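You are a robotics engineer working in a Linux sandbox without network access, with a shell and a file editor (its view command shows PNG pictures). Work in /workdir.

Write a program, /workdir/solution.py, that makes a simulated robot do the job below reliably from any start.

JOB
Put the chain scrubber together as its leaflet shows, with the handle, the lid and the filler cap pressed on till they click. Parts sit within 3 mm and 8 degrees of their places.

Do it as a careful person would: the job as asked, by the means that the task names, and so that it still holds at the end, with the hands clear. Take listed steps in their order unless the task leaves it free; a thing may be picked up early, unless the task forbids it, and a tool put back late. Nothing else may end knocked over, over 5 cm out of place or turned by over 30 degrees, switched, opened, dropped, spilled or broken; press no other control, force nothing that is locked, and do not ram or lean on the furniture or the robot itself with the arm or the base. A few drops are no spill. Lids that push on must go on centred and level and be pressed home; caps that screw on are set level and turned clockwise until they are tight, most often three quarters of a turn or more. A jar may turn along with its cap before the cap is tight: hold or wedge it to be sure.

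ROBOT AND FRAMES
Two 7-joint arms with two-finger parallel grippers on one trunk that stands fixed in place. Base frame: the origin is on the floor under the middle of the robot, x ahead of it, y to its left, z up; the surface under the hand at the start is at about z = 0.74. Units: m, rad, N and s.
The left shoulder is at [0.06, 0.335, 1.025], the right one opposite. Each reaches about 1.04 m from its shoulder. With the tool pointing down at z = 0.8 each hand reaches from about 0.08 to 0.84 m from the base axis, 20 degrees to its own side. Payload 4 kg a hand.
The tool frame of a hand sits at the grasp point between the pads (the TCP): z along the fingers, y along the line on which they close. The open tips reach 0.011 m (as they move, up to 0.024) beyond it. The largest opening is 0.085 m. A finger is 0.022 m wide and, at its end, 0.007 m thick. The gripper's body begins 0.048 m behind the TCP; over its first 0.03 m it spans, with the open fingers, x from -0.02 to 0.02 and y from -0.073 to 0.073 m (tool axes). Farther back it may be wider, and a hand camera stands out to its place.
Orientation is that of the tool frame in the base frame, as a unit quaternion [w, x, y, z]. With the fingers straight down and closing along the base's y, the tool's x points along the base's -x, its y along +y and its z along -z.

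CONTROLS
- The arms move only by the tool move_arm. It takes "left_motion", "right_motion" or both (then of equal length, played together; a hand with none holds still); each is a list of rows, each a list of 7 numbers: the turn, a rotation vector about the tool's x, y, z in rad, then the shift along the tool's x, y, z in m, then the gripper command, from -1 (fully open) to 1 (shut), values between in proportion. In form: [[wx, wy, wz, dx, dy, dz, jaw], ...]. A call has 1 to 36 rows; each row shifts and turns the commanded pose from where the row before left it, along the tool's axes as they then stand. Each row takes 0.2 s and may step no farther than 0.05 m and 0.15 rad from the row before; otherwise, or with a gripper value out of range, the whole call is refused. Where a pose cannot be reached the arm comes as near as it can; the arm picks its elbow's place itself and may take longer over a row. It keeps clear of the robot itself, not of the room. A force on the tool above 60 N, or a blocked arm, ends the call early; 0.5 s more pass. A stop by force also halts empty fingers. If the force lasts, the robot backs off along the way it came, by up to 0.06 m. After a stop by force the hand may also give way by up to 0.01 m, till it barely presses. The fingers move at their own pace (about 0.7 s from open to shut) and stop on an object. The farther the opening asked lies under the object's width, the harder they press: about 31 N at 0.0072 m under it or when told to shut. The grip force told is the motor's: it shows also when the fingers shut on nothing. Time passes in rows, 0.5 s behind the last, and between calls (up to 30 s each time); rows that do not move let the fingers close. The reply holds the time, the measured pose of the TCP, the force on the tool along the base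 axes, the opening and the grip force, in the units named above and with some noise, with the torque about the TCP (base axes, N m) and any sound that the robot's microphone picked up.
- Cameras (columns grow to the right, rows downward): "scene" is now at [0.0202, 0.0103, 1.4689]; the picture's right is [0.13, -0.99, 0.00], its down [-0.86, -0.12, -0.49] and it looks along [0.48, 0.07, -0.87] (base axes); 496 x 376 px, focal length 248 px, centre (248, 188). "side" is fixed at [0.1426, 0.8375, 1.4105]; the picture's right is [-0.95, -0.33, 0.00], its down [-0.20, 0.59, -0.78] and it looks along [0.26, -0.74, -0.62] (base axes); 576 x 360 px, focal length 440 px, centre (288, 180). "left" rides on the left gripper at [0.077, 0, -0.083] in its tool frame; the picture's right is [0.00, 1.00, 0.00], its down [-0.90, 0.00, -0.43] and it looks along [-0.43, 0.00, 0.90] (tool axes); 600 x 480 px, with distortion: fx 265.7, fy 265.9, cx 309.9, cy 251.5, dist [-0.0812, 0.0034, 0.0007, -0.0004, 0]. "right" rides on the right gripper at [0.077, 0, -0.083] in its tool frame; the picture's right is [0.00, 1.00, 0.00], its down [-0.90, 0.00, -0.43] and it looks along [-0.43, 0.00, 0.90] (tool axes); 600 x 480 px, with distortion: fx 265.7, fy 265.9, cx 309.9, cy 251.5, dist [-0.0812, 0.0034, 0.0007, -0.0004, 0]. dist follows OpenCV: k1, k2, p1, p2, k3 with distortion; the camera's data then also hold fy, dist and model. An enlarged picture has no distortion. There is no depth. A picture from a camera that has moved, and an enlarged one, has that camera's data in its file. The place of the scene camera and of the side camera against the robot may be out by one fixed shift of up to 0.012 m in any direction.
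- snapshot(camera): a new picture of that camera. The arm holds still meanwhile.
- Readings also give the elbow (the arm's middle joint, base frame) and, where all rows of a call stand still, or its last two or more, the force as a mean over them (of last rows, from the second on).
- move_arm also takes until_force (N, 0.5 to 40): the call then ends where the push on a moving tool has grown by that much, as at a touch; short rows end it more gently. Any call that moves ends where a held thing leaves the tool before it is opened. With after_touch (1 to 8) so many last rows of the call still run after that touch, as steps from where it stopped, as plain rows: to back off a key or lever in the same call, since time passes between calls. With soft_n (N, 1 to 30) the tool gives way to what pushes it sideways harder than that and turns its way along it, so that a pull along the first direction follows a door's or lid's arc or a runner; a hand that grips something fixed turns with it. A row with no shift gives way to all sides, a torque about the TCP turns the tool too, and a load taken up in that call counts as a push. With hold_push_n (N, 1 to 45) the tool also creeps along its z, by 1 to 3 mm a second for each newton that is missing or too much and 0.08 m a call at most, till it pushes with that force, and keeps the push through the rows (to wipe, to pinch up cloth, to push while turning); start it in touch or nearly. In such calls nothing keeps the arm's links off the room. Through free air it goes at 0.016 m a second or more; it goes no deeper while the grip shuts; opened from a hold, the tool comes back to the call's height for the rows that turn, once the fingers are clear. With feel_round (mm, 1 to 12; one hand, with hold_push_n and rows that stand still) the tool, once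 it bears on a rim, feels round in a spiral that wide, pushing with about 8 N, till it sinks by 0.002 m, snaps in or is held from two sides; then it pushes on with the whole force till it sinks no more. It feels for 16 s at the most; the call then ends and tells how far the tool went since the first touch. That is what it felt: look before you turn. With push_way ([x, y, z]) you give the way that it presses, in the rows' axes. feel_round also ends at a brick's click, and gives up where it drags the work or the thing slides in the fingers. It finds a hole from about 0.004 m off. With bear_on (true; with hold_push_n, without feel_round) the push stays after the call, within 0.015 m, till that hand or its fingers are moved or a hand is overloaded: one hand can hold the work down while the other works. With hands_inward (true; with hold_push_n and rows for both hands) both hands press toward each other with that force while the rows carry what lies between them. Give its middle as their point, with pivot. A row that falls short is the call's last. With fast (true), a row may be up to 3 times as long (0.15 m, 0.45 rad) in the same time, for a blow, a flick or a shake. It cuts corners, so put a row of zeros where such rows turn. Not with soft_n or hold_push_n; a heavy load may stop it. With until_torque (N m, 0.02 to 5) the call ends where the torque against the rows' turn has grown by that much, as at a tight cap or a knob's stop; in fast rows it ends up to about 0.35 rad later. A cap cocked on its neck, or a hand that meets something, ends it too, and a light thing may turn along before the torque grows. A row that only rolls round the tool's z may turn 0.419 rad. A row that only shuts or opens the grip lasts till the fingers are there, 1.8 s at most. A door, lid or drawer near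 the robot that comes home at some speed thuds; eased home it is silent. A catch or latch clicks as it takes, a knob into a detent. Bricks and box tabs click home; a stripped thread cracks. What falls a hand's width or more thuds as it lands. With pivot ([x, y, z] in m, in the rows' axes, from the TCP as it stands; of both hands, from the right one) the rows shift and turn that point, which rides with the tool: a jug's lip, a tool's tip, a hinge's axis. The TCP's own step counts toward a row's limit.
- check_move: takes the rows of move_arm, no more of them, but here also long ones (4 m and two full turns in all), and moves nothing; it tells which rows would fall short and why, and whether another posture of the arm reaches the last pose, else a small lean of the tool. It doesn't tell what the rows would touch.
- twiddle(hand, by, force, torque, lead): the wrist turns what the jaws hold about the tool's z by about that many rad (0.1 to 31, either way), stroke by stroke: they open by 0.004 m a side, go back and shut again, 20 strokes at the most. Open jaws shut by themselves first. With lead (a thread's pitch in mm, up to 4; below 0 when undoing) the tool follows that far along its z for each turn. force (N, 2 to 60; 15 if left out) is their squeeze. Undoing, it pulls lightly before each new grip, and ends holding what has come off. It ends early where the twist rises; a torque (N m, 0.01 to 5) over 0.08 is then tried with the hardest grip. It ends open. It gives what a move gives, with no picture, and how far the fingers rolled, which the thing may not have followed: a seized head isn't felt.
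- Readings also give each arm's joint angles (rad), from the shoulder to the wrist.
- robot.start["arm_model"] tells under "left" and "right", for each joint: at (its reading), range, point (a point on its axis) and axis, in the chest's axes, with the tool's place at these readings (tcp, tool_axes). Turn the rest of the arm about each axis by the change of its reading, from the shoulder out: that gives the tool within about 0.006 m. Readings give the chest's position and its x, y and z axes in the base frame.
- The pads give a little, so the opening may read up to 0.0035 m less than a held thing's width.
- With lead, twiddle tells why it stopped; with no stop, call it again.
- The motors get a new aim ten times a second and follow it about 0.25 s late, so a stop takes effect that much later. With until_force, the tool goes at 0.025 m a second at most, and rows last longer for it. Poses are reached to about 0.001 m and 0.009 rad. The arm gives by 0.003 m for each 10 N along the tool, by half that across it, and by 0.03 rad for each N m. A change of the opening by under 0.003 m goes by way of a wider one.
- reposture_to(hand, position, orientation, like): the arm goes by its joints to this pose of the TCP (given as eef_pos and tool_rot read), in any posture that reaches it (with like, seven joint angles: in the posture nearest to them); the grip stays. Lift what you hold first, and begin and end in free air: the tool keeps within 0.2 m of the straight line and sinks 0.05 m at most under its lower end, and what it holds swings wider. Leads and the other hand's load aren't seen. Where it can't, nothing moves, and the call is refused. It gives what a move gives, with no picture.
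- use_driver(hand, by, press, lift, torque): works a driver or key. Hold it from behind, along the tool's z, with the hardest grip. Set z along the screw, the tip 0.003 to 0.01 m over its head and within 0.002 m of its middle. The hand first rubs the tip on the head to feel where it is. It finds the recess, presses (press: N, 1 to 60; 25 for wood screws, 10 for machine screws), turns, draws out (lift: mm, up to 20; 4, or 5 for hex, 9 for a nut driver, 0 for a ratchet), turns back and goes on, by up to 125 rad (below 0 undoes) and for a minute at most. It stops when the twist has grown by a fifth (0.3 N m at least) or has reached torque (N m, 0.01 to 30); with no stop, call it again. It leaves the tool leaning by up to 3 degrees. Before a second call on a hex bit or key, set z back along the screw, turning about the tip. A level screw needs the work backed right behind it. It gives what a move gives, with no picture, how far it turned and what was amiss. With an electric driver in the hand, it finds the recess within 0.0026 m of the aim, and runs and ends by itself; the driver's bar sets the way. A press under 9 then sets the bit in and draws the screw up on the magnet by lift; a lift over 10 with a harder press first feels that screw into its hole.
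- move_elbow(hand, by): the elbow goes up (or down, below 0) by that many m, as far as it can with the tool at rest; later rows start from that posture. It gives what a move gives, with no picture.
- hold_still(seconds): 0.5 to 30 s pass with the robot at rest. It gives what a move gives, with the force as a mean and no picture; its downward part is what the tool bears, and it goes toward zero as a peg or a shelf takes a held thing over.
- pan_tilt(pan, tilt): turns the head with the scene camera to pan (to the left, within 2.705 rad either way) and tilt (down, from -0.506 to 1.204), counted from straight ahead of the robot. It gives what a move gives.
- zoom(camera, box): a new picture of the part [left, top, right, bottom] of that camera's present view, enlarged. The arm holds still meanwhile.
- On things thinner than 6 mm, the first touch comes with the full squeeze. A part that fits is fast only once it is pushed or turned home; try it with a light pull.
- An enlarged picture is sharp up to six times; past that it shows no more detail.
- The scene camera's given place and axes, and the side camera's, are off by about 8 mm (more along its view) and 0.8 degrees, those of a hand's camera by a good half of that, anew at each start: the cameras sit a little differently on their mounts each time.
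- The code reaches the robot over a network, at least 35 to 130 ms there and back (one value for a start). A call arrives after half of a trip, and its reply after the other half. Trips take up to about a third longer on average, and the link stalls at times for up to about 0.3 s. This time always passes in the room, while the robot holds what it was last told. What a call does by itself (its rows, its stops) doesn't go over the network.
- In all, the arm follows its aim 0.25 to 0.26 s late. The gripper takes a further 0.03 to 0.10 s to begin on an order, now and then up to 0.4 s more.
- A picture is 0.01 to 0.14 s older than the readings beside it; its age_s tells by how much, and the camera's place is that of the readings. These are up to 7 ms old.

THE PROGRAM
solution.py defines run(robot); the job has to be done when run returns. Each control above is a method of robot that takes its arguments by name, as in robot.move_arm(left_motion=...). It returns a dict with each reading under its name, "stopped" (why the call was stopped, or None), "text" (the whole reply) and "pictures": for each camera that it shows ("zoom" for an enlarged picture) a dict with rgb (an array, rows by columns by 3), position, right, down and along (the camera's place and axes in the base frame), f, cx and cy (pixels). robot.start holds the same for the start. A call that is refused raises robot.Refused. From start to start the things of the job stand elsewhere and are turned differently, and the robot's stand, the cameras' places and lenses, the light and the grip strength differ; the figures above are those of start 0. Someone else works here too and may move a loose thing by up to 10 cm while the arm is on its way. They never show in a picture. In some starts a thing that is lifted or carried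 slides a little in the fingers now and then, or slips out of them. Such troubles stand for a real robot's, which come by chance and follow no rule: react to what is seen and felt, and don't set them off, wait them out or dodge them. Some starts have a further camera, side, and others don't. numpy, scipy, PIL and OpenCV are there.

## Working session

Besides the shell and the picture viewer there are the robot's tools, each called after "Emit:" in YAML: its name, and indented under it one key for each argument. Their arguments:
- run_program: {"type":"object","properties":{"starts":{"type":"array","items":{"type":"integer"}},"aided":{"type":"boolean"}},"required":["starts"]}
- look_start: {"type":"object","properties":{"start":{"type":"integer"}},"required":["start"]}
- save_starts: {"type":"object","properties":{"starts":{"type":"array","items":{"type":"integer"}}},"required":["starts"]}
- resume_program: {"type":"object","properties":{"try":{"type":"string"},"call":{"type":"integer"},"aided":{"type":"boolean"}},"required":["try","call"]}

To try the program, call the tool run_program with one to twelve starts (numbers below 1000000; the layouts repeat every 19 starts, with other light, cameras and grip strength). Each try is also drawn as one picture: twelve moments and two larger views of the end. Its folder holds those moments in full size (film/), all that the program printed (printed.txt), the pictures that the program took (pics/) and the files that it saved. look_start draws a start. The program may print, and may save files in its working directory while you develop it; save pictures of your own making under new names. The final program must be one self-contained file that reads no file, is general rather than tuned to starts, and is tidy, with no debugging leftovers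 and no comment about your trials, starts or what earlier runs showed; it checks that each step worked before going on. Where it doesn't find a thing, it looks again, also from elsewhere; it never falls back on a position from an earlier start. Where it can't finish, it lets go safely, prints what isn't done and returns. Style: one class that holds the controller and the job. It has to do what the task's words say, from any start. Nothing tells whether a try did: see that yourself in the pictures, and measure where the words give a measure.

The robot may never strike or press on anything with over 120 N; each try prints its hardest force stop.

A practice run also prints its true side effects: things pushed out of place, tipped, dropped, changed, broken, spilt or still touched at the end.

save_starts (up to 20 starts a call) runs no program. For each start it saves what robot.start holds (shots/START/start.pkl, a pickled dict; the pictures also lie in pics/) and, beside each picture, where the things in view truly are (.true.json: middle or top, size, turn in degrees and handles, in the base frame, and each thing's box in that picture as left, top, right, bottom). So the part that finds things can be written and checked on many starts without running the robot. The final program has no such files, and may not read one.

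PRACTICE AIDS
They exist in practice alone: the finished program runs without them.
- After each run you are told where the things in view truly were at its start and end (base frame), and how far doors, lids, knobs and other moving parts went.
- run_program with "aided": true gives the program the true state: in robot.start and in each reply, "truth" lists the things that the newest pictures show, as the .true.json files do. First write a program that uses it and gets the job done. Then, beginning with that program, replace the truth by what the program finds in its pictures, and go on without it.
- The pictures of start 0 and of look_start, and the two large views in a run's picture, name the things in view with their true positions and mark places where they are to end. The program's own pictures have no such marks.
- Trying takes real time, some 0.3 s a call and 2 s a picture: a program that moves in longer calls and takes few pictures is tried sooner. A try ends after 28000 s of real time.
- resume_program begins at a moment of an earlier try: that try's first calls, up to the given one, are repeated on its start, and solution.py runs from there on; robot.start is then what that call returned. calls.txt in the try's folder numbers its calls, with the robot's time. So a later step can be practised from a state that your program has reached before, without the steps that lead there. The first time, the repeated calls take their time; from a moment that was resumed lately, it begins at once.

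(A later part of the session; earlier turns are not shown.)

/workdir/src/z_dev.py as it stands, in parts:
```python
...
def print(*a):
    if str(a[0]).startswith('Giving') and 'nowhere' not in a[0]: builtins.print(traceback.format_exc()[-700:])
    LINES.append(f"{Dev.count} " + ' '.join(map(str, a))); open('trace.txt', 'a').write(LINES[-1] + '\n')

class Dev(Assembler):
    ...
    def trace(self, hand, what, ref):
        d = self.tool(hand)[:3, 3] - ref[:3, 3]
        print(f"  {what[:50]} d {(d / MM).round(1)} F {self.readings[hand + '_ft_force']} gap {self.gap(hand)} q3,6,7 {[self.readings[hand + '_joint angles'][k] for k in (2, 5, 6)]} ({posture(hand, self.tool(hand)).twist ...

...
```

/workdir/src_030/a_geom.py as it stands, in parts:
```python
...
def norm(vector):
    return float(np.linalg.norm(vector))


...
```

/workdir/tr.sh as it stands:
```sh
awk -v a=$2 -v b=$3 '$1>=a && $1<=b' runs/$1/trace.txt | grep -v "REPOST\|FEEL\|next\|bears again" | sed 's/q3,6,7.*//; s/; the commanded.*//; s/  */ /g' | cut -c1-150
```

Emit:
run_program:
  starts: [0,1,2,3,4,6,8,10,13,15,16,17]
  aided: true

```text
start 0: the program ran to its end; ended at 841 s after 493 calls; force stops 0; side effects: none; picture: runs/031_start0/film.png
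truly, at the start (base frame, m): scrubber body middle [0.356, 0.031, 0.766], turned 180.0 degrees; brush wheel middle [0.436, 0.358, 0.765], turned -94.0 degrees; brush wheel middle [0.431, 0.29, 0.765], turned -94.0 degrees; guide roller middle [0.427, 0.232, 0.765], turned -94.0 degrees; side brush middle [0.402, 0.467, 0.75], turned 173.0 degrees; side brush middle [0.445, 0.107, 0.75], turned -120.0 degrees; wiper pad middle [0.397, 0.175, 0.754], turned 22.0 degrees; swarf magnet middle [0.321, 0.39, 0.751], turned -164.0 degrees; scrubber handle middle [0.321, -0.236, 0.76], turned -143.0 degrees; scrubber lid middle [0.383, -0.108, 0.751], turned 27.0 degrees; filler cap middle [0.447, 0.151, 0.748], turned 0.0 degrees; scrap tray middle [0.383, 0.565, 0.754], turned -90.0 degrees; new gear middle [0.433, 0.655, 0.746], turned -90.0 degrees; leaflet middle [0.593, 0.77, 0.873], turned -90.0 degrees; leaflet middle [0.597, 0.118, 0.873], turned -89.0 degrees; brush stand middle [0.432, 0.298, 0.754], turned -94.0 degrees
truly, at the end (base frame, m): scrubber body middle [0.356, 0.03, 0.766], turned 179.0 degrees; brush wheel middle [0.321, 0.033, 0.771], turned 178.0 degrees; brush wheel middle [0.359, 0.032, 0.771], turned 180.0 degrees; guide roller middle [0.294, 0.033, 0.778], turned 179.0 degrees; side brush middle [0.391, 0.041, 0.776], turned 106.0 degrees; side brush middle [0.391, 0.022, 0.776], turned -137.0 degrees; wiper pad middle [0.417, 0.031, 0.776], turned -1.0 degrees; swarf magnet middle [0.355, 0.0, 0.755], turned 179.0 degrees; scrubber handle middle [0.357, 0.109, 0.773], turned 180.0 degrees; scrubber lid middle [0.356, 0.033, 0.798], turned -1.0 degrees; filler cap middle [0.356, 0.033, 0.812], turned 26.0 degrees; scrap tray middle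 [0.383, 0.565, 0.754], turned -90.0 degrees; new gear middle [0.433, 0.655, 0.746], turned -90.0 degrees; leaflet middle [0.593, 0.77, 0.873], turned -90.0 degrees; brush stand middle [0.431, 0.298, 0.754], turned -94.0 degrees
240 DROP magnet; 338 DROP lid; 399 DROP cap; 493 The chain scrubber is assembled.

start 1: the program ran to its end; ended at 666 s after 429 calls; force stops 0; side effects: none; picture: runs/031_start1/film.png
truly, at the start (base frame, m): scrubber body middle [0.402, -0.041, 0.766], turned 7.0 degrees; brush wheel middle [0.493, 0.279, 0.765], turned -89.0 degrees; brush wheel middle [0.495, 0.211, 0.765], turned -89.0 degrees; guide roller middle [0.496, 0.153, 0.765], turned -89.0 degrees; side brush middle [0.35, 0.298, 0.75], turned 120.0 degrees; side brush middle [0.369, 0.155, 0.75], turned -141.0 degrees; wiper pad middle [0.438, 0.404, 0.754], turned -147.0 degrees; swarf magnet middle [0.408, 0.132, 0.751], turned -92.0 degrees; scrubber handle middle [0.423, -0.224, 0.76], turned -108.0 degrees; scrubber lid middle [0.59, -0.211, 0.751], turned 160.0 degrees; filler cap middle [0.436, 0.255, 0.748], turned 99.0 degrees; brush stand middle [0.494, 0.219, 0.754], turned -89.0 degrees; scrap tray middle [0.433, 0.515, 0.754], turned -90.0 degrees; leaflet middle [0.642, 0.088, 0.873], turned -88.0 degrees; new gear middle [0.483, 0.605, 0.746], turned -90.0 degrees; leaflet middle [0.644, 0.72, 0.873], turned -90.0 degrees
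truly, at the end (base frame, m): scrubber body middle [0.399, -0.04, 0.766], turned 9.0 degrees; brush wheel middle [0.397, -0.043, 0.771], turned -171.0 degrees; brush wheel middle [0.435, -0.037, 0.771], turned -171.0 degrees; guide roller middle [0.461, -0.033, 0.778], turned -172.0 degrees; side brush middle [0.367, -0.057, 0.776], turned 65.0 degrees; side brush middle [0.364, -0.038, 0.776], turned -170.0 degrees; wiper pad middle [0.34, -0.051, 0.776], turned -172.0 degrees; swarf magnet middle [0.395, -0.01, 0.755], turned -171.0 degrees; scrubber handle middle [0.411, -0.118, 0.773], turned 8.0 degrees; scrubber lid middle [0.4, -0.042, 0.798], turned -171.0 degrees; filler cap middle [0.4, -0.042, 0.812], turned 48.0 degrees; new gear middle [0.483, 0.605, 0.746], turned -90.0 degrees; scrap tray middle [0.433, 0.515, 0.754], turned -90.0 degrees; leaflet middle [0.644, 0.72, 0.873], turned -90.0 degrees
116 DROP brush; 230 DROP roller; 289 DROP magnet; 429 The chain scrubber is assembled.

start 2: the program ran to its end; ended at 495 s after 290 calls; force stops 0; side effects: none; picture: runs/031_start2/film.png
truly, at the start (base frame, m): scrubber body middle [0.415, 0.078, 0.766], turned -70.0 degrees; brush wheel middle [0.456, 0.351, 0.765], turned -93.0 degrees; brush wheel middle [0.453, 0.283, 0.765], turned -93.0 degrees; guide roller middle [0.45, 0.225, 0.765], turned -93.0 degrees; side brush middle [0.341, 0.296, 0.75], turned -125.0 degrees; side brush middle [0.362, -0.061, 0.75], turned 166.0 degrees; wiper pad middle [0.369, 0.228, 0.754], turned -115.0 degrees; swarf magnet middle [0.53, 0.299, 0.751], turned 96.0 degrees; scrubber handle middle [0.531, -0.277, 0.76], turned -150.0 degrees; scrubber lid middle [0.43, -0.14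, 0.751], turned -83.0 degrees; filler cap middle [0.32, -0.164, 0.748], turned -38.0 degrees; leaflet middle [0.596, 0.036, 0.873], turned -89.0 degrees; brush stand middle [0.453, 0.292, 0.754], turned -93.0 degrees; scrap tray middle [0.383, 0.515, 0.754], turned -90.0 degrees; new gear middle [0.433, 0.605, 0.746], turned -90.0 degrees; leaflet middle [0.593, 0.72, 0.873], turned -90.0 degrees
truly, at the end (base frame, m): scrubber body middle [0.415, 0.08, 0.766], turned -70.0 degrees; brush wheel middle [0.424, 0.046, 0.771], turned -71.0 degrees; brush wheel middle [0.411, 0.082, 0.771], turned -72.0 degrees; guide roller middle [0.433, 0.021, 0.778], turned -71.0 degrees; side brush middle [0.391, 0.109, 0.776], turned -158.0 degrees; side brush middle [0.41, 0.116, 0.776], turned -172.0 degrees; wiper pad middle [0.391, 0.136, 0.776], turned -70.0 degrees; swarf magnet middle [0.464, 0.344, 0.758], turned -150.0 degrees; scrubber handle middle [0.531, -0.277, 0.76], turned -150.0 degrees; scrubber lid middle [0.43, -0.14, 0.751], turned -83.0 degrees; filler cap middle [0.32, -0.164, 0.748], turned -38.0 degrees; new gear middle [0.433, 0.605, 0.746], turned -90.0 degrees; scrap tray middle [0.383, 0.515, 0.754], turned -90.0 degrees; leaflet middle [0.593, 0.72, 0.873], turned -90.0 degrees
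224 DROP magnet; 287 Giving up: the magnet is nowhere to be seen.; 290 Not done: magnet, handle, lid, cap.

start 3: the program ran to its end; ended at 706 s after 428 calls; force stops 0; side effects: none; picture: runs/031_start3/film.png
truly, at the start (base frame, m): scrubber body middle [0.285, -0.088, 0.766], turned -34.0 degrees; brush wheel middle [0.37, 0.205, 0.765], turned -80.0 degrees; brush wheel middle [0.382, 0.138, 0.765], turned -80.0 degrees; guide roller middle [0.392, 0.081, 0.765], turned -80.0 degrees; side brush middle [0.23, 0.103, 0.75], turned -7.0 degrees; side brush middle [0.406, -0.042, 0.75], turned 111.0 degrees; wiper pad middle [0.316, 0.029, 0.754], turned 70.0 degrees; swarf magnet middle [0.45, 0.274, 0.751], turned -54.0 degrees; scrubber handle middle [0.3, -0.387, 0.76], turned -137.0 degrees; scrubber lid middle [0.39, -0.284, 0.751], turned 93.0 degrees; filler cap middle [0.402, -0.096, 0.748], turned 148.0 degrees; leaflet middle [0.542, -0.054, 0.873], turned -91.0 degrees; brush stand middle [0.38, 0.147, 0.754], turned -80.0 degrees; scrap tray middle [0.333, 0.415, 0.754], turned -90.0 degrees
truly, at the end (base frame, m): scrubber body middle [0.282, -0.085, 0.766], turned -34.0 degrees; brush wheel middle [0.279, -0.086, 0.771], turned -34.0 degrees; brush wheel middle [0.31, -0.106, 0.771], turned -35.0 degrees; guide roller middle [0.333, -0.121, 0.778], turned -34.0 degrees; side brush middle [0.258, -0.059, 0.776], turned -24.0 degrees; side brush middle [0.247, -0.076, 0.776], turned 98.0 degrees; wiper pad middle [0.23, -0.054, 0.776], turned 146.0 degrees; swarf magnet middle [0.299, -0.06, 0.755], turned -34.0 degrees; scrubber handle middle [0.239, -0.15, 0.773], turned -34.0 degrees; scrubber lid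 middle [0.281, -0.087, 0.799], turned 146.0 degrees; filler cap middle [0.281, -0.087, 0.813], turned 143.0 degrees; leaflet middle [0.543, 0.62, 0.873], turned -90.0 degrees; new gear middle [0.383, 0.505, 0.746], turned -90.0 degrees; scrap tray middle [0.333, 0.415, 0.754], turned -90.0 degrees
198 DROP roller; 256 DROP magnet; 351 DROP lid; 428 The chain scrubber is assembled.

start 4: the program ran to its end; ended at 849 s after 466 calls; force stops 0; side effects: none; picture: runs/031_start4/film.png
truly, at the start (base frame, m): scrubber body middle [0.47, 0.11, 0.766], turned -94.0 degrees; brush wheel middle [0.446, 0.394, 0.765], turned -101.0 degrees; brush wheel middle [0.433, 0.327, 0.765], turned -101.0 degrees; guide roller middle [0.422, 0.27, 0.765], turned -101.0 degrees; side brush middle [0.389, 0.134, 0.75], turned 129.0 degrees; side brush middle [0.352, 0.462, 0.75], turned 82.0 degrees; wiper pad middle [0.348, 0.512, 0.754], turned -83.0 degrees; swarf magnet middle [0.333, 0.355, 0.751], turned 25.0 degrees; scrubber handle middle [0.399, -0.091, 0.76], turned -21.0 degrees; scrubber lid middle [0.478, -0.069, 0.751], turned -95.0 degrees; filler cap middle [0.385, 0.054, 0.748], turned -140.0 degrees; scrap tray middle [0.433, 0.565, 0.754], turned -90.0 degrees; new gear middle [0.483, 0.655, 0.746], turned -90.0 degrees; leaflet middle [0.644, 0.77, 0.873], turned -90.0 degrees; brush stand middle [0.435, 0.336, 0.754], turned -101.0 degrees; leaflet middle [0.639, 0.165, 0.873], turned -87.0 degrees
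truly, at the end (base frame, m): scrubber body middle [0.467, 0.112, 0.766], turned -94.0 degrees; brush wheel middle [0.462, 0.077, 0.771], turned 86.0 degrees; brush wheel middle [0.465, 0.115, 0.771], turned -94.0 degrees; guide roller middle [0.46, 0.05, 0.778], turned -94.0 degrees; side brush middle [0.477, 0.146, 0.776], turned 126.0 degrees; side brush middle [0.457, 0.148, 0.776], turned 26.0 degrees; wiper pad middle [0.468, 0.173, 0.776], turned -94.0 degrees; swarf magnet middle [0.497, 0.11, 0.755], turned -94.0 degrees; scrubber handle middle [0.388, 0.118, 0.773], turned -94.0 degrees; scrubber lid middle [0.436, -0.019, 0.779], turned -106.0 degrees; filler cap middle [0.385, 0.054, 0.748], turned -140.0 degrees; scrap tray middle [0.433, 0.565, 0.754], turned -90.0 degrees; new gear middle [0.483, 0.655, 0.746], turned -90.0 degrees; leaflet middle [0.644, 0.77, 0.873], turned -90.0 degrees; brush stand middle [0.434, 0.335, 0.754], turned -101.0 degrees
169 DROP wheel; 290 DROP handle; 396 DROP lid; 463 Giving up: the lid is nowhere to be seen.; 466 Not done: lid, cap.

start 6: the program ran to its end; ended at 367 s after 237 calls; force stops 0; side effects: sc wheel1 on the floor; picture: runs/031_start6/film.png
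truly, at the start (base frame, m): scrubber body middle [0.36, 0.131, 0.766], turned -92.0 degrees; brush wheel middle [0.37, 0.372, 0.765], turned -83.0 degrees; brush wheel middle [0.378, 0.304, 0.765], turned -83.0 degrees; guide roller middle [0.385, 0.247, 0.765], turned -83.0 degrees; side brush middle [0.443, 0.436, 0.75], turned 132.0 degrees; side brush middle [0.352, -0.015, 0.75], turned 118.0 degrees; wiper pad middle [0.295, 0.334, 0.754], turned -115.0 degrees; swarf magnet middle [0.303, 0.417, 0.751], turned -87.0 degrees; scrubber handle middle [0.258, -0.126, 0.76], turned 125.0 degrees; scrubber lid middle [0.416, -0.138, 0.751], turned -6.0 degrees; filler cap middle [0.31, 0.002, 0.748], turned 85.0 degrees; leaflet middle [0.544, 0.15, 0.873], turned -90.0 degrees; brush stand middle [0.377, 0.313, 0.754], turned -83.0 degrees; scrap tray middle [0.333, 0.615, 0.754], turned -90.0 degrees; new gear middle [0.383, 0.705, 0.746], turned -90.0 degrees; leaflet middle [0.543, 0.82, 0.873], turned -90.0 degrees
truly, at the end (base frame, m): scrubber body middle [0.36, 0.133, 0.766], turned -92.0 degrees; brush wheel middle [0.358, 0.136, 0.771], turned -93.0 degrees; brush wheel middle [-0.369, 0.313, 0.016], turned -42.0 degrees; guide roller middle [0.385, 0.246, 0.765], turned -83.0 degrees; side brush middle [0.349, 0.168, 0.776], turned 90.0 degrees; side brush middle [0.369, 0.168, 0.776], turned 139.0 degrees; wiper pad middle [0.36, 0.194, 0.776], turned -92.0 degrees; swarf magnet middle [0.303, 0.417, 0.751], turned -87.0 degrees; scrubber handle middle [0.258, -0.126, 0.76], turned 125.0 degrees; scrubber lid middle [0.416, -0.138, 0.751], turned -6.0 degrees; filler cap middle [0.31, 0.002, 0.748], turned 85.0 degrees; scrap tray middle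 [0.333, 0.615, 0.754], turned -90.0 degrees; new gear middle [0.383, 0.705, 0.746], turned -90.0 degrees; leaflet middle [0.543, 0.82, 0.873], turned -90.0 degrees; brush stand middle [0.377, 0.312, 0.754], turned -83.0 degrees
143 DROP wheel; 152 Trouble: the wheel is not in its seat.; 234 Giving up: the wheel is nowhere to be seen.; 237 Not done: wheel, roller, magnet, handle, lid, cap.

start 8: the program ran to its end; ended at 585 s after 337 calls; force stops 0; side effects: none; picture: runs/031_start8/film.png
truly, at the start (base frame, m): scrubber body middle [0.303, 0.125, 0.766], turned 170.0 degrees; brush wheel middle [0.396, 0.412, 0.765], turned -92.0 degrees; brush wheel middle [0.394, 0.344, 0.765], turned -92.0 degrees; guide roller middle [0.392, 0.286, 0.765], turned -92.0 degrees; side brush middle [0.308, 0.516, 0.75], turned -94.0 degrees; side brush middle [0.247, 0.375, 0.75], turned -43.0 degrees; wiper pad middle [0.316, 0.225, 0.754], turned -94.0 degrees; swarf magnet middle [0.372, 0.207, 0.751], turned -89.0 degrees; scrubber handle middle [0.43, -0.155, 0.76], turned 60.0 degrees; scrubber lid middle [0.313, -0.023, 0.751], turned -61.0 degrees; filler cap middle [0.348, -0.187, 0.748], turned 44.0 degrees; leaflet middle [0.538, 0.175, 0.873], turned -90.0 degrees; brush stand middle [0.394, 0.353, 0.754], turned -92.0 degrees; scrap tray middle [0.333, 0.615, 0.754], turned -90.0 degrees; leaflet middle [0.543, 0.82, 0.873], turned -90.0 degrees; new gear middle [0.383, 0.705, 0.746], turned -90.0 degrees
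truly, at the end (base frame, m): scrubber body middle [0.304, 0.125, 0.766], turned 170.0 degrees; brush wheel middle [0.27, 0.133, 0.771], turned 170.0 degrees; brush wheel middle [0.307, 0.127, 0.771], turned 169.0 degrees; guide roller middle [0.243, 0.138, 0.778], turned 171.0 degrees; side brush middle [0.337, 0.112, 0.776], turned -159.0 degrees; side brush middle [0.34, 0.132, 0.776], turned -76.0 degrees; wiper pad middle [0.363, 0.116, 0.776], turned 171.0 degrees; swarf magnet middle [0.341, 0.164, 0.751], turned -125.0 degrees; scrubber handle middle [0.43, -0.155, 0.76], turned 60.0 degrees; scrubber lid middle [0.313, -0.023, 0.751], turned -61.0 degrees; filler cap middle [0.348, -0.187, 0.748], turned 44.0 degrees; scrap tray middle [0.333, 0.615, 0.754], turned -90.0 degrees; new gear middle [0.383, 0.705, 0.746], turned -90.0 degrees; leaflet middle [0.543, 0.82, 0.873], turned -90.0 degrees; brush stand middle [0.394, 0.352, 0.754], turned -92.0 degrees
169 DROP wheel; 256 DROP magnet; 334 Giving up: the magnet is nowhere to be seen.; 337 Not done: magnet, handle, lid, cap.

start 10: the program ran to its end; ended at 840 s after 561 calls; force stops 0; side effects: none; picture: runs/031_start10/film.png
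truly, at the start (base frame, m): scrubber body middle [0.326, -0.014, 0.766], turned -68.0 degrees; brush wheel middle [0.432, 0.408, 0.765], turned -91.0 degrees; brush wheel middle [0.431, 0.34, 0.765], turned -91.0 degrees; guide roller middle [0.43, 0.282, 0.765], turned -91.0 degrees; side brush middle [0.512, 0.428, 0.75], turned -76.0 degrees; side brush middle [0.304, 0.391, 0.75], turned 146.0 degrees; wiper pad middle [0.33, 0.158, 0.754], turned 161.0 degrees; swarf magnet middle [0.276, 0.121, 0.751], turned -91.0 degrees; scrubber handle middle [0.406, -0.249, 0.76], turned -124.0 degrees; scrubber lid middle [0.433, -0.095, 0.751], turned -90.0 degrees; filler cap middle [0.331, -0.174, 0.748], turned 115.0 degrees; leaflet middle [0.581, 0.147, 0.873], turned -92.0 degrees; brush stand middle [0.431, 0.348, 0.754], turned -91.0 degrees; scrap tray middle [0.383, 0.565, 0.754], turned -90.0 degrees; new gear middle [0.433, 0.655, 0.746], turned -90.0 degrees
truly, at the end (base frame, m): scrubber body middle [0.325, -0.014, 0.766], turned -68.0 degrees; brush wheel middle [0.336, -0.047, 0.771], turned -67.0 degrees; brush wheel middle [0.322, -0.011, 0.771], turned -68.0 degrees; guide roller middle [0.347, -0.072, 0.778], turned -67.0 degrees; side brush middle [0.319, 0.022, 0.776], turned -159.0 degrees; side brush middle [0.301, 0.014, 0.776], turned 80.0 degrees; wiper pad middle [0.3, 0.042, 0.776], turned 112.0 degrees; swarf magnet middle [0.353, -0.002, 0.755], turned 112.0 degrees; scrubber handle middle [0.252, -0.043, 0.773], turned -68.0 degrees; scrubber lid middle [0.37, 0.008, 0.762], turned -68.0 degrees; filler cap middle [0.331, -0.174, 0.748], turned 115.0 degrees; scrap tray middle [0.383, 0.565, 0.754], turned -90.0 degrees;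 new gear middle [0.433, 0.655, 0.746], turned -90.0 degrees; leaflet middle [0.594, 0.77, 0.873], turned -90.0 degrees; brush stand middle [0.431, 0.347, 0.754], turned -91.0 degrees
88 DROP brush; 160 DROP brush; 384 DROP lid; 414 Trouble: the body could not be measured.; 453 Trouble: the body could not be measured.; 489 Trouble: the body could not be measured.; 525 Trouble: the body could not be measured.; 561 Trouble: the body could not be measured.; 561 Not done: lid, cap.

start 13: the program ran to its end; ended at 816 s after 495 calls; force stops 0; side effects: none; picture: runs/031_start13/film.png
truly, at the start (base frame, m): scrubber body middle [0.427, 0.116, 0.766], turned -99.0 degrees; brush wheel middle [0.445, 0.354, 0.765], turned -92.0 degrees; brush wheel middle [0.443, 0.286, 0.765], turned -92.0 degrees; guide roller middle [0.441, 0.228, 0.765], turned -92.0 degrees; side brush middle [0.572, 0.378, 0.75], turned 174.0 degrees; side brush middle [0.341, 0.053, 0.75], turned -115.0 degrees; wiper pad middle [0.418, 0.413, 0.754], turned 13.0 degrees; swarf magnet middle [0.345, 0.375, 0.751], turned 42.0 degrees; scrubber handle middle [0.418, -0.251, 0.76], turned -94.0 degrees; scrubber lid middle [0.412, -0.086, 0.751], turned -47.0 degrees; filler cap middle [0.337, -0.2, 0.748], turned -43.0 degrees; leaflet middle [0.596, 0.099, 0.873], turned -90.0 degrees; brush stand middle [0.443, 0.295, 0.754], turned -92.0 degrees; scrap tray middle [0.383, 0.565, 0.754], turned -90.0 degrees; new gear middle [0.433, 0.655, 0.746], turned -90.0 degrees
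truly, at the end (base frame, m): scrubber body middle [0.427, 0.115, 0.766], turned -100.0 degrees; brush wheel middle [0.418, 0.08, 0.771], turned -100.0 degrees; brush wheel middle [0.424, 0.118, 0.771], turned -100.0 degrees; guide roller middle [0.413, 0.054, 0.778], turned 80.0 degrees; side brush middle [0.42, 0.151, 0.776], turned 118.0 degrees; side brush middle [0.44, 0.148, 0.776], turned -87.0 degrees; wiper pad middle [0.434, 0.176, 0.776], turned -100.0 degrees; swarf magnet middle [0.456, 0.11, 0.755], turned 80.0 degrees; scrubber handle middle [0.349, 0.128, 0.773], turned -100.0 degrees; scrubber lid middle [0.424, 0.115, 0.798], turned -100.0 degrees; filler cap middle [0.424, 0.115, 0.812], turned -21.0 degrees; scrap tray middle [0.383, 0.565, 0.754], turned -90.0 degrees; new gear middle [0.433, 0.655, 0.746], turned -90.0 degrees; leaflet middle [0.594, 0.77, 0.873], turned -90.0 degrees
113 DROP brush; 253 DROP magnet; 348 DROP lid; 495 The chain scrubber is assembled.

start 15: the program ran to its end; ended at 1102 s after 605 calls; force stops 0; side effects: none; picture: runs/031_start15/film.png
truly, at the start (base frame, m): scrubber body middle [0.36, 0.103, 0.766], turned 65.0 degrees; brush wheel middle [0.442, 0.376, 0.765], turned -87.0 degrees; brush wheel middle [0.446, 0.308, 0.765], turned -87.0 degrees; guide roller middle [0.449, 0.25, 0.765], turned -87.0 degrees; side brush middle [0.337, 0.314, 0.75], turned 44.0 degrees; side brush middle [0.343, 0.477, 0.75], turned -22.0 degrees; wiper pad middle [0.374, 0.371, 0.754], turned -61.0 degrees; swarf magnet middle [0.389, 0.424, 0.751], turned 4.0 degrees; scrubber handle middle [0.306, -0.137, 0.76], turned -177.0 degrees; scrubber lid middle [0.443, -0.097, 0.751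], turned -76.0 degrees; filler cap middle [0.351, -0.04, 0.748], turned -68.0 degrees; brush stand middle [0.445, 0.316, 0.754], turned -87.0 degrees; scrap tray middle [0.383, 0.565, 0.754], turned -90.0 degrees; leaflet middle [0.6, 0.055, 0.873], turned -90.0 degrees; new gear middle [0.433, 0.655, 0.746], turned -90.0 degrees; leaflet middle [0.594, 0.77, 0.873], turned -90.0 degrees
truly, at the end (base frame, m): scrubber body middle [0.359, 0.101, 0.766], turned 65.0 degrees; brush wheel middle [0.442, 0.376, 0.765], turned -87.0 degrees; brush wheel middle [0.446, 0.308, 0.765], turned -87.0 degrees; guide roller middle [0.449, 0.25, 0.765], turned -87.0 degrees; side brush middle [0.337, 0.314, 0.75], turned 44.0 degrees; side brush middle [0.446, 0.075, 0.749], turned 60.0 degrees; wiper pad middle [0.336, 0.044, 0.776], turned -115.0 degrees; swarf magnet middle [0.389, 0.424, 0.751], turned 4.0 degrees; scrubber handle middle [0.306, -0.137, 0.76], turned -177.0 degrees; scrubber lid middle [0.443, -0.097, 0.751], turned -76.0 degrees; filler cap middle [0.351, -0.04, 0.748], turned -68.0 degrees; scrap tray middle [0.383, 0.565, 0.754], turned -90.0 degrees; new gear middle [0.433, 0.655, 0.746], turned -90.0 degrees; leaflet middle [0.594, 0.77, 0.873], turned -90.0 degrees; brush stand middle [0.445, 0.316, 0.754], turned -87.0 degrees
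89 DROP brush; 217 Trouble: the brush does not stay upright.; 345 Trouble: the brush does not stay upright.; 473 Trouble: the brush does not stay upright.; 601 Trouble: the brush does not stay upright.; 605 Not done: brush, brush, wheel, wheel, roller, magnet, ha

start 16: the program ran to its end; ended at 669 s after 440 calls; force stops 0; side effects: none; picture: runs/031_start16/film.png
truly, at the start (base frame, m): scrubber body middle [0.403, -0.039, 0.766], turned 169.0 degrees; brush wheel middle [0.488, 0.316, 0.765], turned -90.0 degrees; brush wheel middle [0.488, 0.248, 0.765], turned -90.0 degrees; guide roller middle [0.488, 0.19, 0.765], turned -90.0 degrees; side brush middle [0.426, 0.069, 0.75], turned 85.0 degrees; side brush middle [0.34, 0.411, 0.75], turned 42.0 degrees; wiper pad middle [0.593, 0.344, 0.754], turned -98.0 degrees; swarf magnet middle [0.443, 0.371, 0.751], turned -64.0 degrees; scrubber handle middle [0.644, -0.261, 0.76], turned 142.0 degrees; scrubber lid middle [0.425, -0.257, 0.751], turned 162.0 degrees; filler cap middle [0.498, 0.088, 0.748], turned 154.0 degrees; brush stand middle [0.488, 0.257, 0.754], turned -90.0 degrees; leaflet middle [0.636, 0.059, 0.873], turned -87.0 degrees; scrap tray middle [0.433, 0.515, 0.754], turned -90.0 degrees
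truly, at the end (base frame, m): scrubber body middle [0.407, -0.038, 0.766], turned 169.0 degrees; brush wheel middle [0.372, -0.029, 0.771], turned 169.0 degrees; brush wheel middle [0.41, -0.036, 0.771], turned -11.0 degrees; guide roller middle [0.346, -0.024, 0.778], turned 170.0 degrees; side brush middle [0.44, -0.052, 0.776], turned 70.0 degrees; side brush middle [0.444, -0.033, 0.776], turned -29.0 degrees; wiper pad middle [0.468, -0.047, 0.776], turned 169.0 degrees; swarf magnet middle [0.402, -0.068, 0.755], turned 170.0 degrees; scrubber handle middle [0.421, 0.039, 0.773], turned 170.0 degrees; scrubber lid middle [0.407, -0.036, 0.799], turned 169.0 degrees; filler cap middle [0.407, -0.036, 0.813], turned 144.0 degrees; new gear middle [0.483, 0.605, 0.746], turned -90.0 degrees; scrap tray middle [0.433, 0.515, 0.754], turned -90.0 degrees; leaflet middle [0.644, 0.72, 0.873], turned -90.0 degrees
142 DROP wheel; 217 DROP wheel; 364 DROP lid; 440 The chain scrubber is assembled.

start 17: the program ran to its end; ended at 1945 s after 1004 calls; force stops 0; side effects: none; picture: runs/031_start17/film.png
truly, at the start (base frame, m): scrubber body middle [0.401, 0.117, 0.766], turned -95.0 degrees; brush wheel middle [0.449, 0.362, 0.765], turned -91.0 degrees; brush wheel middle [0.448, 0.294, 0.765], turned -91.0 degrees; guide roller middle [0.447, 0.236, 0.765], turned -91.0 degrees; side brush middle [0.514, 0.195, 0.75], turned 164.0 degrees; side brush middle [0.362, 0.232, 0.75], turned -31.0 degrees; wiper pad middle [0.645, 0.361, 0.754], turned 169.0 degrees; swarf magnet middle [0.61, 0.407, 0.751], turned -151.0 degrees; scrubber handle middle [0.504, -0.229, 0.76], turned 98.0 degrees; scrubber lid middle [0.437, -0.086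, 0.751], turned 79.0 degrees; filler cap middle [0.411, -0.203, 0.748], turned 49.0 degrees; leaflet middle [0.646, 0.089, 0.873], turned -92.0 degrees; brush stand middle [0.448, 0.302, 0.754], turned -91.0 degrees
truly, at the end (base frame, m): scrubber body middle [0.396, 0.138, 0.766], turned -95.0 degrees; brush wheel middle [0.39, 0.103, 0.771], turned -95.0 degrees; brush wheel middle [0.394, 0.142, 0.771], turned -95.0 degrees; guide roller middle [0.388, 0.076, 0.778], turned -95.0 degrees; side brush middle [0.406, 0.173, 0.776], turned 133.0 degrees; side brush middle [0.386, 0.175, 0.776], turned -33.0 degrees; wiper pad middle [0.398, 0.2, 0.776], turned 85.0 degrees; swarf magnet middle [0.426, 0.136, 0.755], turned 85.0 degrees; scrubber handle middle [0.317, 0.145, 0.773], turned -95.0 degrees; scrubber lid middle [0.393, 0.138, 0.798], turned 85.0 degrees; filler cap middle [0.629, 0.388, 0.749], turned 150.0 degrees; scrap tray middle [0.433, 0.565, 0.754], turned -90.0 degrees; new gear middle [0.483, 0.655, 0.746], turned -90.0 degrees; leaflet middle [0.644, 0.77, 0.873], turned -90.0 degrees; brush stand middle [0.445, 0.303, 0.754], turned -90.0 degrees
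210 DROP roller; 268 DROP handle; 398 DROP lid; 485 Trouble: the cap does not go in.; 620 Trouble: the cap does not stay upright.; 747 Trouble: the cap does not stay upright.; 874 Trouble: the cap does not stay upright.; 1001 Trouble: the cap does not stay upright.; 1004 Not done: cap.
```

```bash
cd /workdir
sh tr.sh 031_start17 440 560
```

```text
442 pressed lid True d [ 0.2 -0.6 -0.8] F [-0.5, 0.0, 0.7] gap 0.0 
443 plan cap 0.0 right 0.00 [ 0.377 -0.188] -> cap
445 measure cap q0.68 d[3.4 0.9 0. ] | [1.1 1.6 0.5] 0.0 tilt 180
447 measure cap q0.68 d[0.4 0.7 0. ] | [1.5 2.3 0.5] 0.0 tilt 180
452 gripped d [-0.2 -0.3 0. ] F [0.4, -0.3, -0.1] gap 0.0179 
454 held cap q0.70 d[ 0.3 -0.1 -0.7] | [ 1.6 2. -0.4] 0.0 tilt 180
456 measure closed body q0.83 d[-0.1 0. 0. ] | [-0.4 0.6 0. ] 0.3 tilt 0
457 held cap q0.71 d[-0. 0.1 -0. ] | [ 0.5 2.7 -1.4] 0.0 tilt 179
461 lowered True d [0.3 0.4 4.5] F [0.2, -0.2, 0.3] gap 0.0179 
462 felt d [-0.6 2.4 4.5] F [-0.5, -2.2, 6.1] gap 0.0179 
465 measure closed body q0.61 d[-3. 1. 0.] | [-0.5 -5.5 0. ] 0.3 tilt 0
466 held cap q0.72 d[-0. -0. -0.] | [ 0.1 3. -1.4] 0.0 tilt 179
470 lowered True d [0.5 0.7 4.8] F [-0.6, 0.6, 1.2] gap 0.0179 
471 felt d [-1.5 2.7 4.1] F [-0.8, -1.8, 6.2] gap 0.0179 
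474 measure closed body q0.21 d[ 0.5 -0.6 0. ] | [ 2. -16. 0.] 3.0 tilt 0
476 sight closed body q0.80 d[-1.7 15.6 0. ] | [-0.2 0. 0. ] -0.2 tilt 0
478 measure closed body q0.88 d[-0. -0.4 0. ] | [-0.2 -0.3 0. ] -0.2 tilt 0
479 held cap q0.72 d[-0.2 0. 0.3] | [ 0.3 2.7 -0.7] 0.0 tilt 179
483 lowered True d [-0.1 1.1 5. ] F [0.4, -0.2, 1.1] gap 0.0179 
484 felt d [-0.5 -0.8 4.8] F [0.8, 0.8, 3.9] gap 0.0179 
485 Trouble: the cap does not go in.
486 SHORT [ 0.6 0.9 -0.7 1.3 0.6 1.2 0.1] -> [-0.9 0.3 -0.1 1.5 0. 1.3 -0. ] [ 0.35 -0.62 1.04] [ 0. 0. -1.] 0.52 1.31 -0.00 
500 stock closed body 0.95 | [ 2.8 -1.3 0. ] -0.2 tilt 0; cap 0.64 | [-2.6 1. 0.5] 0.0 tilt 180; stand 0.69 | [1.4 9.6 0.5] 0.0 tilt 0; tray 0.71 | [0
506 inspect cap on its head q0.74 d[ 0.1 0.8 -0.3] | [0.2 0.1 0.2] 0.0 tilt 180
506 rearrange cap on its head
506 plan cap on its head 11.7 left 0.80 [ 0.377 -0.19 ] -> cap on its side
510 measure cap on its head q0.99 d[-0.5 -0.4 0. ] | [-0.3 -0.2 0.2] 0.0 tilt 180
512 measure cap on its head q0.97 d[0.4 0.1 0. ] | [ 0.1 -0.2 0.2] 0.0 tilt 180
517 gripped d [-4.8 -2.2 1.1] F [-0.9, 0.4, -0.3] gap 0.0179 
519 held cap on its side q1.00 d[-0.1 0.1 0.6] | [0.2 0. 0.2] -46.0 tilt 180
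532 inspect cap on its side q0.80 d[-1.3 -2.8 -0.4] | [ 0.2 0.3 -0.2] -90.3 tilt 90
532 rearrange cap on its side
532 plan cap on its side 50.3 left 0.00 [0.628 0.384] -> cap on its side
534 measure cap on its side q0.94 d[ 0.3 -0.1 0. ] | [ 0.4 0.2 -0.2] -90.6 tilt 90
536 measure cap on its side q0.95 d[ 0.1 -0.1 0. ] | [ 0.5 0.1 -0.2] -90.6 tilt 90
541 gripped d [-1. -1.4 -0.3] F [1.1, -0.2, -0.9] gap 0.018 
543 held cap on its side q0.94 d[0.2 0.1 0.3] | [-0.4 0.2 0.6] -90.5 tilt 90
554 inspect cap on its side q0.82 d[-2. -0.3 -0.3] | [-0.5 -0.3 -0.1] -89.9 tilt 90
554 rearrange cap on its side
554 plan cap on its side 50.0 left 0.00 [0.627 0.387] -> cap on its side
556 measure cap on its side q0.94 d[ 0.6 -0.1 0. ] | [ 0.1 -0.4 -0.1] -89.8 tilt 90
558 measure cap on its side q0.95 d[-0.2 -0.1 0. ] | [-0.1 -0.4 -0.1] -90.3 tilt 90
```

```bash
cd /workdir && sh tr.sh 031_start15 85 180; echo; sh tr.sh 031_start10 380 455
```

```text
85 held brush q0.88 d[-0.1 0.1 -0.3] | [-0. 0.2 -0.9] 0.0 tilt 0
86 HEARD thud
89 DROP brush [0.34 0.11 0.86]
89 SHORT [-0.4 0.4 0.1 2.2 -0.1 0.5 -1. ] -> [ 0.5 0.4 -0.3 2.1 0.2 0.7 -1.1] [0.34 0.07 0.86] [-0. 0. -1.] 0.41 0.72 -0.85 taken
89 Trouble: the left hand did not arrive (dropped).
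100 stock body 0.93 | [-0.2 0.8 0. ] 0.2 tilt 0; brush 0.64 | [0.3 0.1 0. ] 0.0 tilt 0; wheel 0.67 | [-0.5 0.4 0. ] -0.2 tilt 90; wheel 0.66 | [-0.8 -
106 inspect brush on its side q0.77 d[ 0.6 0.1 -0.3] | [ 0.1 0.1 -0.3] -88.7 tilt 90
106 rearrange brush on its side
106 plan brush on its side 50.6 right 0.00 [0.291 0.213] -> brush on its side
108 measure brush on its side q0.77 d[0.2 0.1 0. ] | [ 0.3 0.2 -0.3] -89.8 tilt 90
110 measure brush on its side q0.78 d[-0.4 -0.3 0. ] | [-0.1 -0.1 -0.3] -89.9 tilt 90
115 gripped d [-3. -0.7 -0.2] F [-0.4, 0.5, 0.6] gap 0.0183 
117 held brush on its side q0.66 d[-0. 0.1 0.9] | [0.5 0.4 0.9] 89.5 tilt 90
129 inspect brush on its side q0.79 d[-1.3 1. -0.8] | [ 0.4 0. -0.8] 89.9 tilt 90
129 rearrange brush on its side
129 plan brush on its side 50.0 left 0.00 [0.444 0.077] -> brush on its side
131 measure brush on its side q0.78 d[ 0.2 -0.1 0. ] | [ 0.6 -0.1 -0.8] -88.9 tilt 90
133 measure brush on its side q0.79 d[-0.1 -0. 0. ] | [ 0.4 -0.1 -0.8] -89.6 tilt 90
138 gripped d [-3.4 -0.2 -1.2] F [-0.1, -0.7, -0.5] gap 0.0185 
140 held brush on its side q0.72 d[ 0.1 0.2 -0.2] | [ 0.3 0.7 -0.2] -89.4 tilt 90
151 inspect brush on its side q0.74 d[-3.8 -1. -0.2] | [-0.2 0. -0.2] 89.1 tilt 90
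151 rearrange brush on its side
151 plan brush on its side 50.0 left 0.00 [0.442 0.075] -> brush on its side
153 measure brush on its side q0.77 d[ 0.5 -0.4 0. ] | [ 0.3 -0.4 -0.2] -89.9 tilt 90
155 measure brush on its side q0.77 d[ 0.1 -0.1 0. ] | [ 0.5 -0.5 -0.2] 89.8 tilt 90
160 gripped d [-2.3 -0.4 -0.2] F [0.5, 0.4, -0.1] gap 0.0185 
162 held brush on its side q0.61 d[ 0.1 0.2 -0.2] | [ 0.4 0.1 -0. ] -89.9 tilt 90
173 inspect brush on its side q0.70 d[-2.1 0.4 -0. ] | [-0.4 0.5 -0. ] -89.2 tilt 90
173 rearrange brush on its side
173 plan brush on its side 50.0 left 0.00 [0.444 0.076] -> brush on its side
175 measure brush on its side q0.71 d[ 0.8 -0.5 0. ] | [ 0.3 -0. -0. ] -89.4 tilt 90
177 measure brush on its side q0.73 d[0.2 0.2 0. ] | [ 0.5 0.1 -0. ] -89.8 tilt 90

380 held lid q0.99 d[-0. -0. 0.] | [ 0. -0.7 -0.3] 0.4 tilt 0
384 DROP lid [ 0.32 -0.02 0.84]
384 SHORT [ 0.4 0.7 -0.7 1.6 0.5 1. 0.8] -> [ 0.4 0.6 -0.6 1.9 0.5 0.8 0.6] [ 0.32 -0.01 0.84] [ 0. 0. -1.] 0.43 0.71 1.08 taken
388 measure closed body q0.03 d[-0.5 0.3 0. ] | [0.3 0.8 0. ] 0.7 tilt 0
390 sight closed body | [0.8 0.5 0. ] 0.3 tilt 0
400 measure closed body q0.03 d[-0.3 0. 0. ] | [0.5 0.5 0. ] 0.3 tilt 0
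402 sight closed body | [0.8 0.5 0. ] 0.3 tilt 0
412 measure closed body q0.03 d[-0.4 0.1 0. ] | [0.4 0.6 0. ] 0.7 tilt 0
414 sight closed body q0.46 d[36.8 17.6 0. ] | [32.9 16.2 0. ] -179.9 tilt 0
414 Trouble: the body could not be measured.
419 measure closed body q0.14 d[-0.9 0.1 0. ] | [36.7 18.2 0. ] 0.1 tilt 0
421 sight closed body | [37.6 18.1 0. ] 0.1 tilt 0
431 measure closed body q0.14 d[-0.8 -0.1 0. ] | [36.9 18. 0. ] -0.1 tilt 0
433 sight closed body | [37.6 18.1 0. ] 0.1 tilt 0
443 measure closed body q0.14 d[-0.9 0.2 0. ] | [36.7 18.3 0. ] -0.1 tilt 0
445 sight closed body | [37.6 18.1 0. ] 0.1 tilt 0
453 Trouble: the body could not be measured.
455 measure closed body q0.14 d[-0.9 0. 0. ] | [36.8 18.1 0. ] -0.0 tilt 0
```

```bash
cd /workdir && for f in runs/02[1-9]_start*/trace.txt runs/03[01]_start*/trace.txt; do grep -H -B3 "STOP.*\(left the\|slip\|held thing\|leaves\)" $f | sed 's/q3,6,7.*//; s/  */ /g; s/runs\///; s/\/trace.txt//' | cut -c1-130; done | head -80; grep -h "STOP" runs/0[23]*_start*/trace.txt | sed 's/^[0-9]* //; s/[0-9.]\+/N/g' | cut -c1-100 | sort | uniq -c
```

```text
021_start10-245 measure handle q1.00 d[0.5 0.1 0. ] | [ 0.6 -0.2 0.2] -0.4 tilt 0
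021_start10-247 measure handle q0.95 d[-0.4 0. 0. ] | [ 0.3 -0.2 0.2] -0.4 tilt 0
021_start10-252 gripped d [ 1.4 -0.2 -0. ] F [-0.1, -0.7, 0.1] gap 0.02 q2,3,7 [0.602, -0.171, -0.944] (-0.77) t 388.8
021_start10:253 STOP stopped in row 6 (right hand): the held thing left the tool; the commanded pose is now the measured one
023_start4-212 gripped d [-0.4 0.3 -0.9] F [0.4, -0.9, -0.7] gap 0.02 
023_start4-214 held brush on its side q0.87 d[-0.1 0. -0.3] | [-0.2 0.3 0.7] 89.6 tilt 90
023_start4-215 HEARD thud
023_start4:215 STOP stopped in row 18 (left hand): the held thing left the tool; the commanded pose is now the measured one
--
023_start4-608 measure handle q0.99 d[-0.2 0.1 0. ] | [-0.7 -0.4 0.5] 0.2 tilt 0
023_start4-610 measure handle q0.99 d[ 0.1 -0.1 0. ] | [-0.6 -0.5 0.5] 0.2 tilt 0
023_start4-615 gripped d [-0.7 -0.6 -0.3] F [0.3, 0.3, -0.3] gap 0.0201 
023_start4:616 STOP stopped in row 6 (right hand): the held thing left the tool; the commanded pose is now the measured one
025_start115-217 gripped d [-0.5 1.2 0.4] F [-0.7, 0.3, 0.2] gap 0.0241 
025_start115-219 held magnet q1.00 d[-0. -0.1 -0.1] 
025_start115-220 HEARD thud
025_start115:220 STOP stopped in row 11 (left hand): the held thing left the tool; the commanded pose is now the measured one
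025_start127-273 measure handle q0.95 d[-0.1 -0.2 0. ] 
025_start127-278 gripped d [0.1 0.7 0.9] F [-0.3, -0.5, 1.1] gap 0.0199 
025_start127-280 held handle q1.00 d[-0. 0.3 0. ] 
025_start127:281 STOP stopped in row 12 (right hand): the held thing left the tool; the commanded pose is now the measured one
028_start127-369 Trouble: fake.
028_start127-374 measure closed body q0.78 d[ 0.2 -1. 0. ] | [ 0.3 -0.8 0. ] 0.4 tilt 0
028_start127-379 gripped d [0.6 0.7 0.6] F [-0.4, 0.0, 0.6] gap 0.053 
028_start127:380 STOP stopped in row 7 (right hand): the held thing left the tool; the commanded pose is now the measured one
029_start193-293 measure lid q1.00 d[-0.1 0. 0. ] 
029_start193-298 gripped d [-0.6 -0.1 -0.7] F [0.0, -0.6, 0.3] gap 0.0523 
029_start193-300 held lid q0.99 d[-0.2 -0. 0.4] 
029_start193:301 STOP stopped in row 10 (right hand): the held thing left the tool; the commanded pose is now the measured one
029_start207-211 measure magnet q0.93 d[-2.1 -0.2 0. ] 
029_start207-213 measure magnet q1.00 d[-0.4 -0.2 0. ] 
029_start207-218 gripped d [-2.7 2. -0.7] F [0.2, 0.3, -0.1] gap 0.0242 
029_start207:219 STOP stopped in row 6 (left hand): the held thing left the tool; the commanded pose is now the measured one
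029_start210-211 measure magnet q0.73 d[-0.3 -0.3 0. ] 
029_start210-216 gripped d [-0.8 -1.2 -0.3] F [-0.3, -0.4, 0.0] gap 0.0239 
029_start210-218 held magnet q1.00 d[ 0.1 0. -0.1] 
029_start210:219 STOP stopped in row 9 (left hand): the held thing left the tool; the commanded pose is now the measured one
     36 STOP stopped in row N (left hand): it sank and bears again, or is held from two sides; the commanded
      6 STOP stopped in row N (left hand): the arm was blocked (hand on something outside); the commanded po
      4 STOP stopped in row N (left hand): the held thing left the tool; the commanded pose is now the measu
      9 STOP stopped in row N (right hand): it sank and bears again, or is held from two sides; the commande
      5 STOP stopped in row N (right hand): the held thing left the tool; the commanded pose is now the meas
```

```bash
cd /workdir && python3 - <<'EOF'
import glob,re,numpy as np
for pat in ('029','030','031'):
    D=[]
    for f in sorted(glob.glob(f'runs/{pat}_start*/trace.txt')):
        plan=''
        for l in open(f):
            if ' plan ' in l: plan=l.strip()
            m=re.search(r'gripped d \[(.*?)\]',l)
            if m:
                d=np.array(m.group(1).split(),float); D.append(d)
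                if np.linalg.norm(d)>2.2: print(f[5:-10],l.split()[0],d,plan[:70])
    print(pat,len(D),np.std(D,0).round(2))
EOF
```

```text
029_start193 96 [-2.2 -1.4  2. ] 86 plan brush 0.7 left 0.00 [0.23  0.103] -> brush
029_start195 109 [-2.5 -0.1 -0.9] 99 plan brush 1.1 right 0.00 [ 0.468 -0.195] -> brush
029_start195 254 [0.3 3.6 1. ] 245 plan handle 1.1 right 0.00 [ 0.44  -0.333] -> handle
029_start207 108 [-2.2  2.  -0.2] 99 plan brush 0.6 left 0.00 [0.514 0.195] -> brush
029_start207 218 [-2.7  2.  -0.7] 209 plan magnet 0.5 left 0.00 [0.612 0.408] -> magnet
029_start208 360 [ 0.8 -1.2  1.8] 349 plan cap 7.3 left 0.00 [ 0.251 -0.24 ] -> cap
029_start210 367 [2.3 0.6 1. ] 358 plan handle 0.5 right 0.00 [ 0.426 -0.223] -> handle
029_start210 423 [ 1.9  1.3 -1.3] 413 plan cap 0.8 left 0.00 [0.436 0.255] -> cap
029_start224 166 [-1.8  2.  -0.1] 157 plan wheel 0.0 left 0.00 [0.446 0.308] -> wheel
029_start224 220 [-2.4 -0.2  0.9] 211 plan magnet 0.6 left 0.00 [0.389 0.424] -> magnet
029 125 [0.77 0.75 0.6 ]
030_start0 138 [-2.9  2.2 -0.7] 129 plan wheel 0.2 left 0.00 [0.431 0.292] -> wheel
030_start0 167 [-4.7  2.6  0.8] 158 plan wheel 0.2 left 0.00 [0.436 0.36 ] -> wheel
030_start0 194 [-2.5  0.5 -1.3] 185 plan roller 0.4 left 0.00 [0.427 0.233] -> roller
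030_start1 322 [-2.8  1.8  0.6] 312 plan cap 0.8 left 0.00 [0.438 0.256] -> cap
030_start11 123 [ 1.8 -1.  -0.9] 114 plan brush 0.0 left 0.00 [ 0.366 -0.024] -> brush
030_start11 277 [ 4.  -0.8  1.1] 268 plan handle 0.0 left 0.00 [ 0.354 -0.124] -> handle
030_start14 165 [-2.2 -0.5 -0.9] 156 plan wheel 0.3 left 0.00 [0.411 0.274] -> wheel
030_start3 307 [1.3 1.8 0.9] 298 plan handle 0.3 right 0.00 [ 0.3   -0.387] -> handle
030_start4 307 [-1.8 -2.1 -0.9] 298 plan handle 1.1 right 0.00 [ 0.398 -0.091] -> handle
030 129 [0.99 0.71 0.62]
031_start0 125 [-2.8  0.4  1.6] 115 plan brush 0.7 left 0.00 [0.403 0.471] -> brush
031_start0 302 [ 1.7 -0.6  1.4] 291 plan handle 1.1 right 0.00 [ 0.322 -0.236] -> handle
031_start15 115 [-3.  -0.7 -0.2] 106 plan brush on its side 50.6 right 0.00 [0.291 0.213] -> brush on i
031_start15 138 [-3.4 -0.2 -1.2] 129 plan brush on its side 50.0 left 0.00 [0.444 0.077] -> brush on it
031_start15 160 [-2.3 -0.4 -0.2] 151 plan brush on its side 50.0 left 0.00 [0.442 0.075] -> brush on it
031_start16 390 [2.4 0.  0.8] 381 plan lid 2.3 right 0.00 [ 0.389 -0.139] -> lid
031_start17 150 [-1.9  2.1  0.4] 141 plan wheel 0.1 left 0.00 [0.447 0.295] -> wheel
031_start17 517 [-4.8 -2.2  1.1] 506 plan cap on its head 11.7 left 0.80 [ 0.377 -0.19 ] -> cap on its 
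031_start3 192 [-2.6  1.3  0.6] 182 plan roller 0.8 right 0.00 [0.392 0.081] -> roller
031_start4 284 [-2.6 -1.   0.1] 275 plan handle 0.9 right 0.00 [ 0.398 -0.091] -> handle
031 171 [0.88 0.66 0.58]
```

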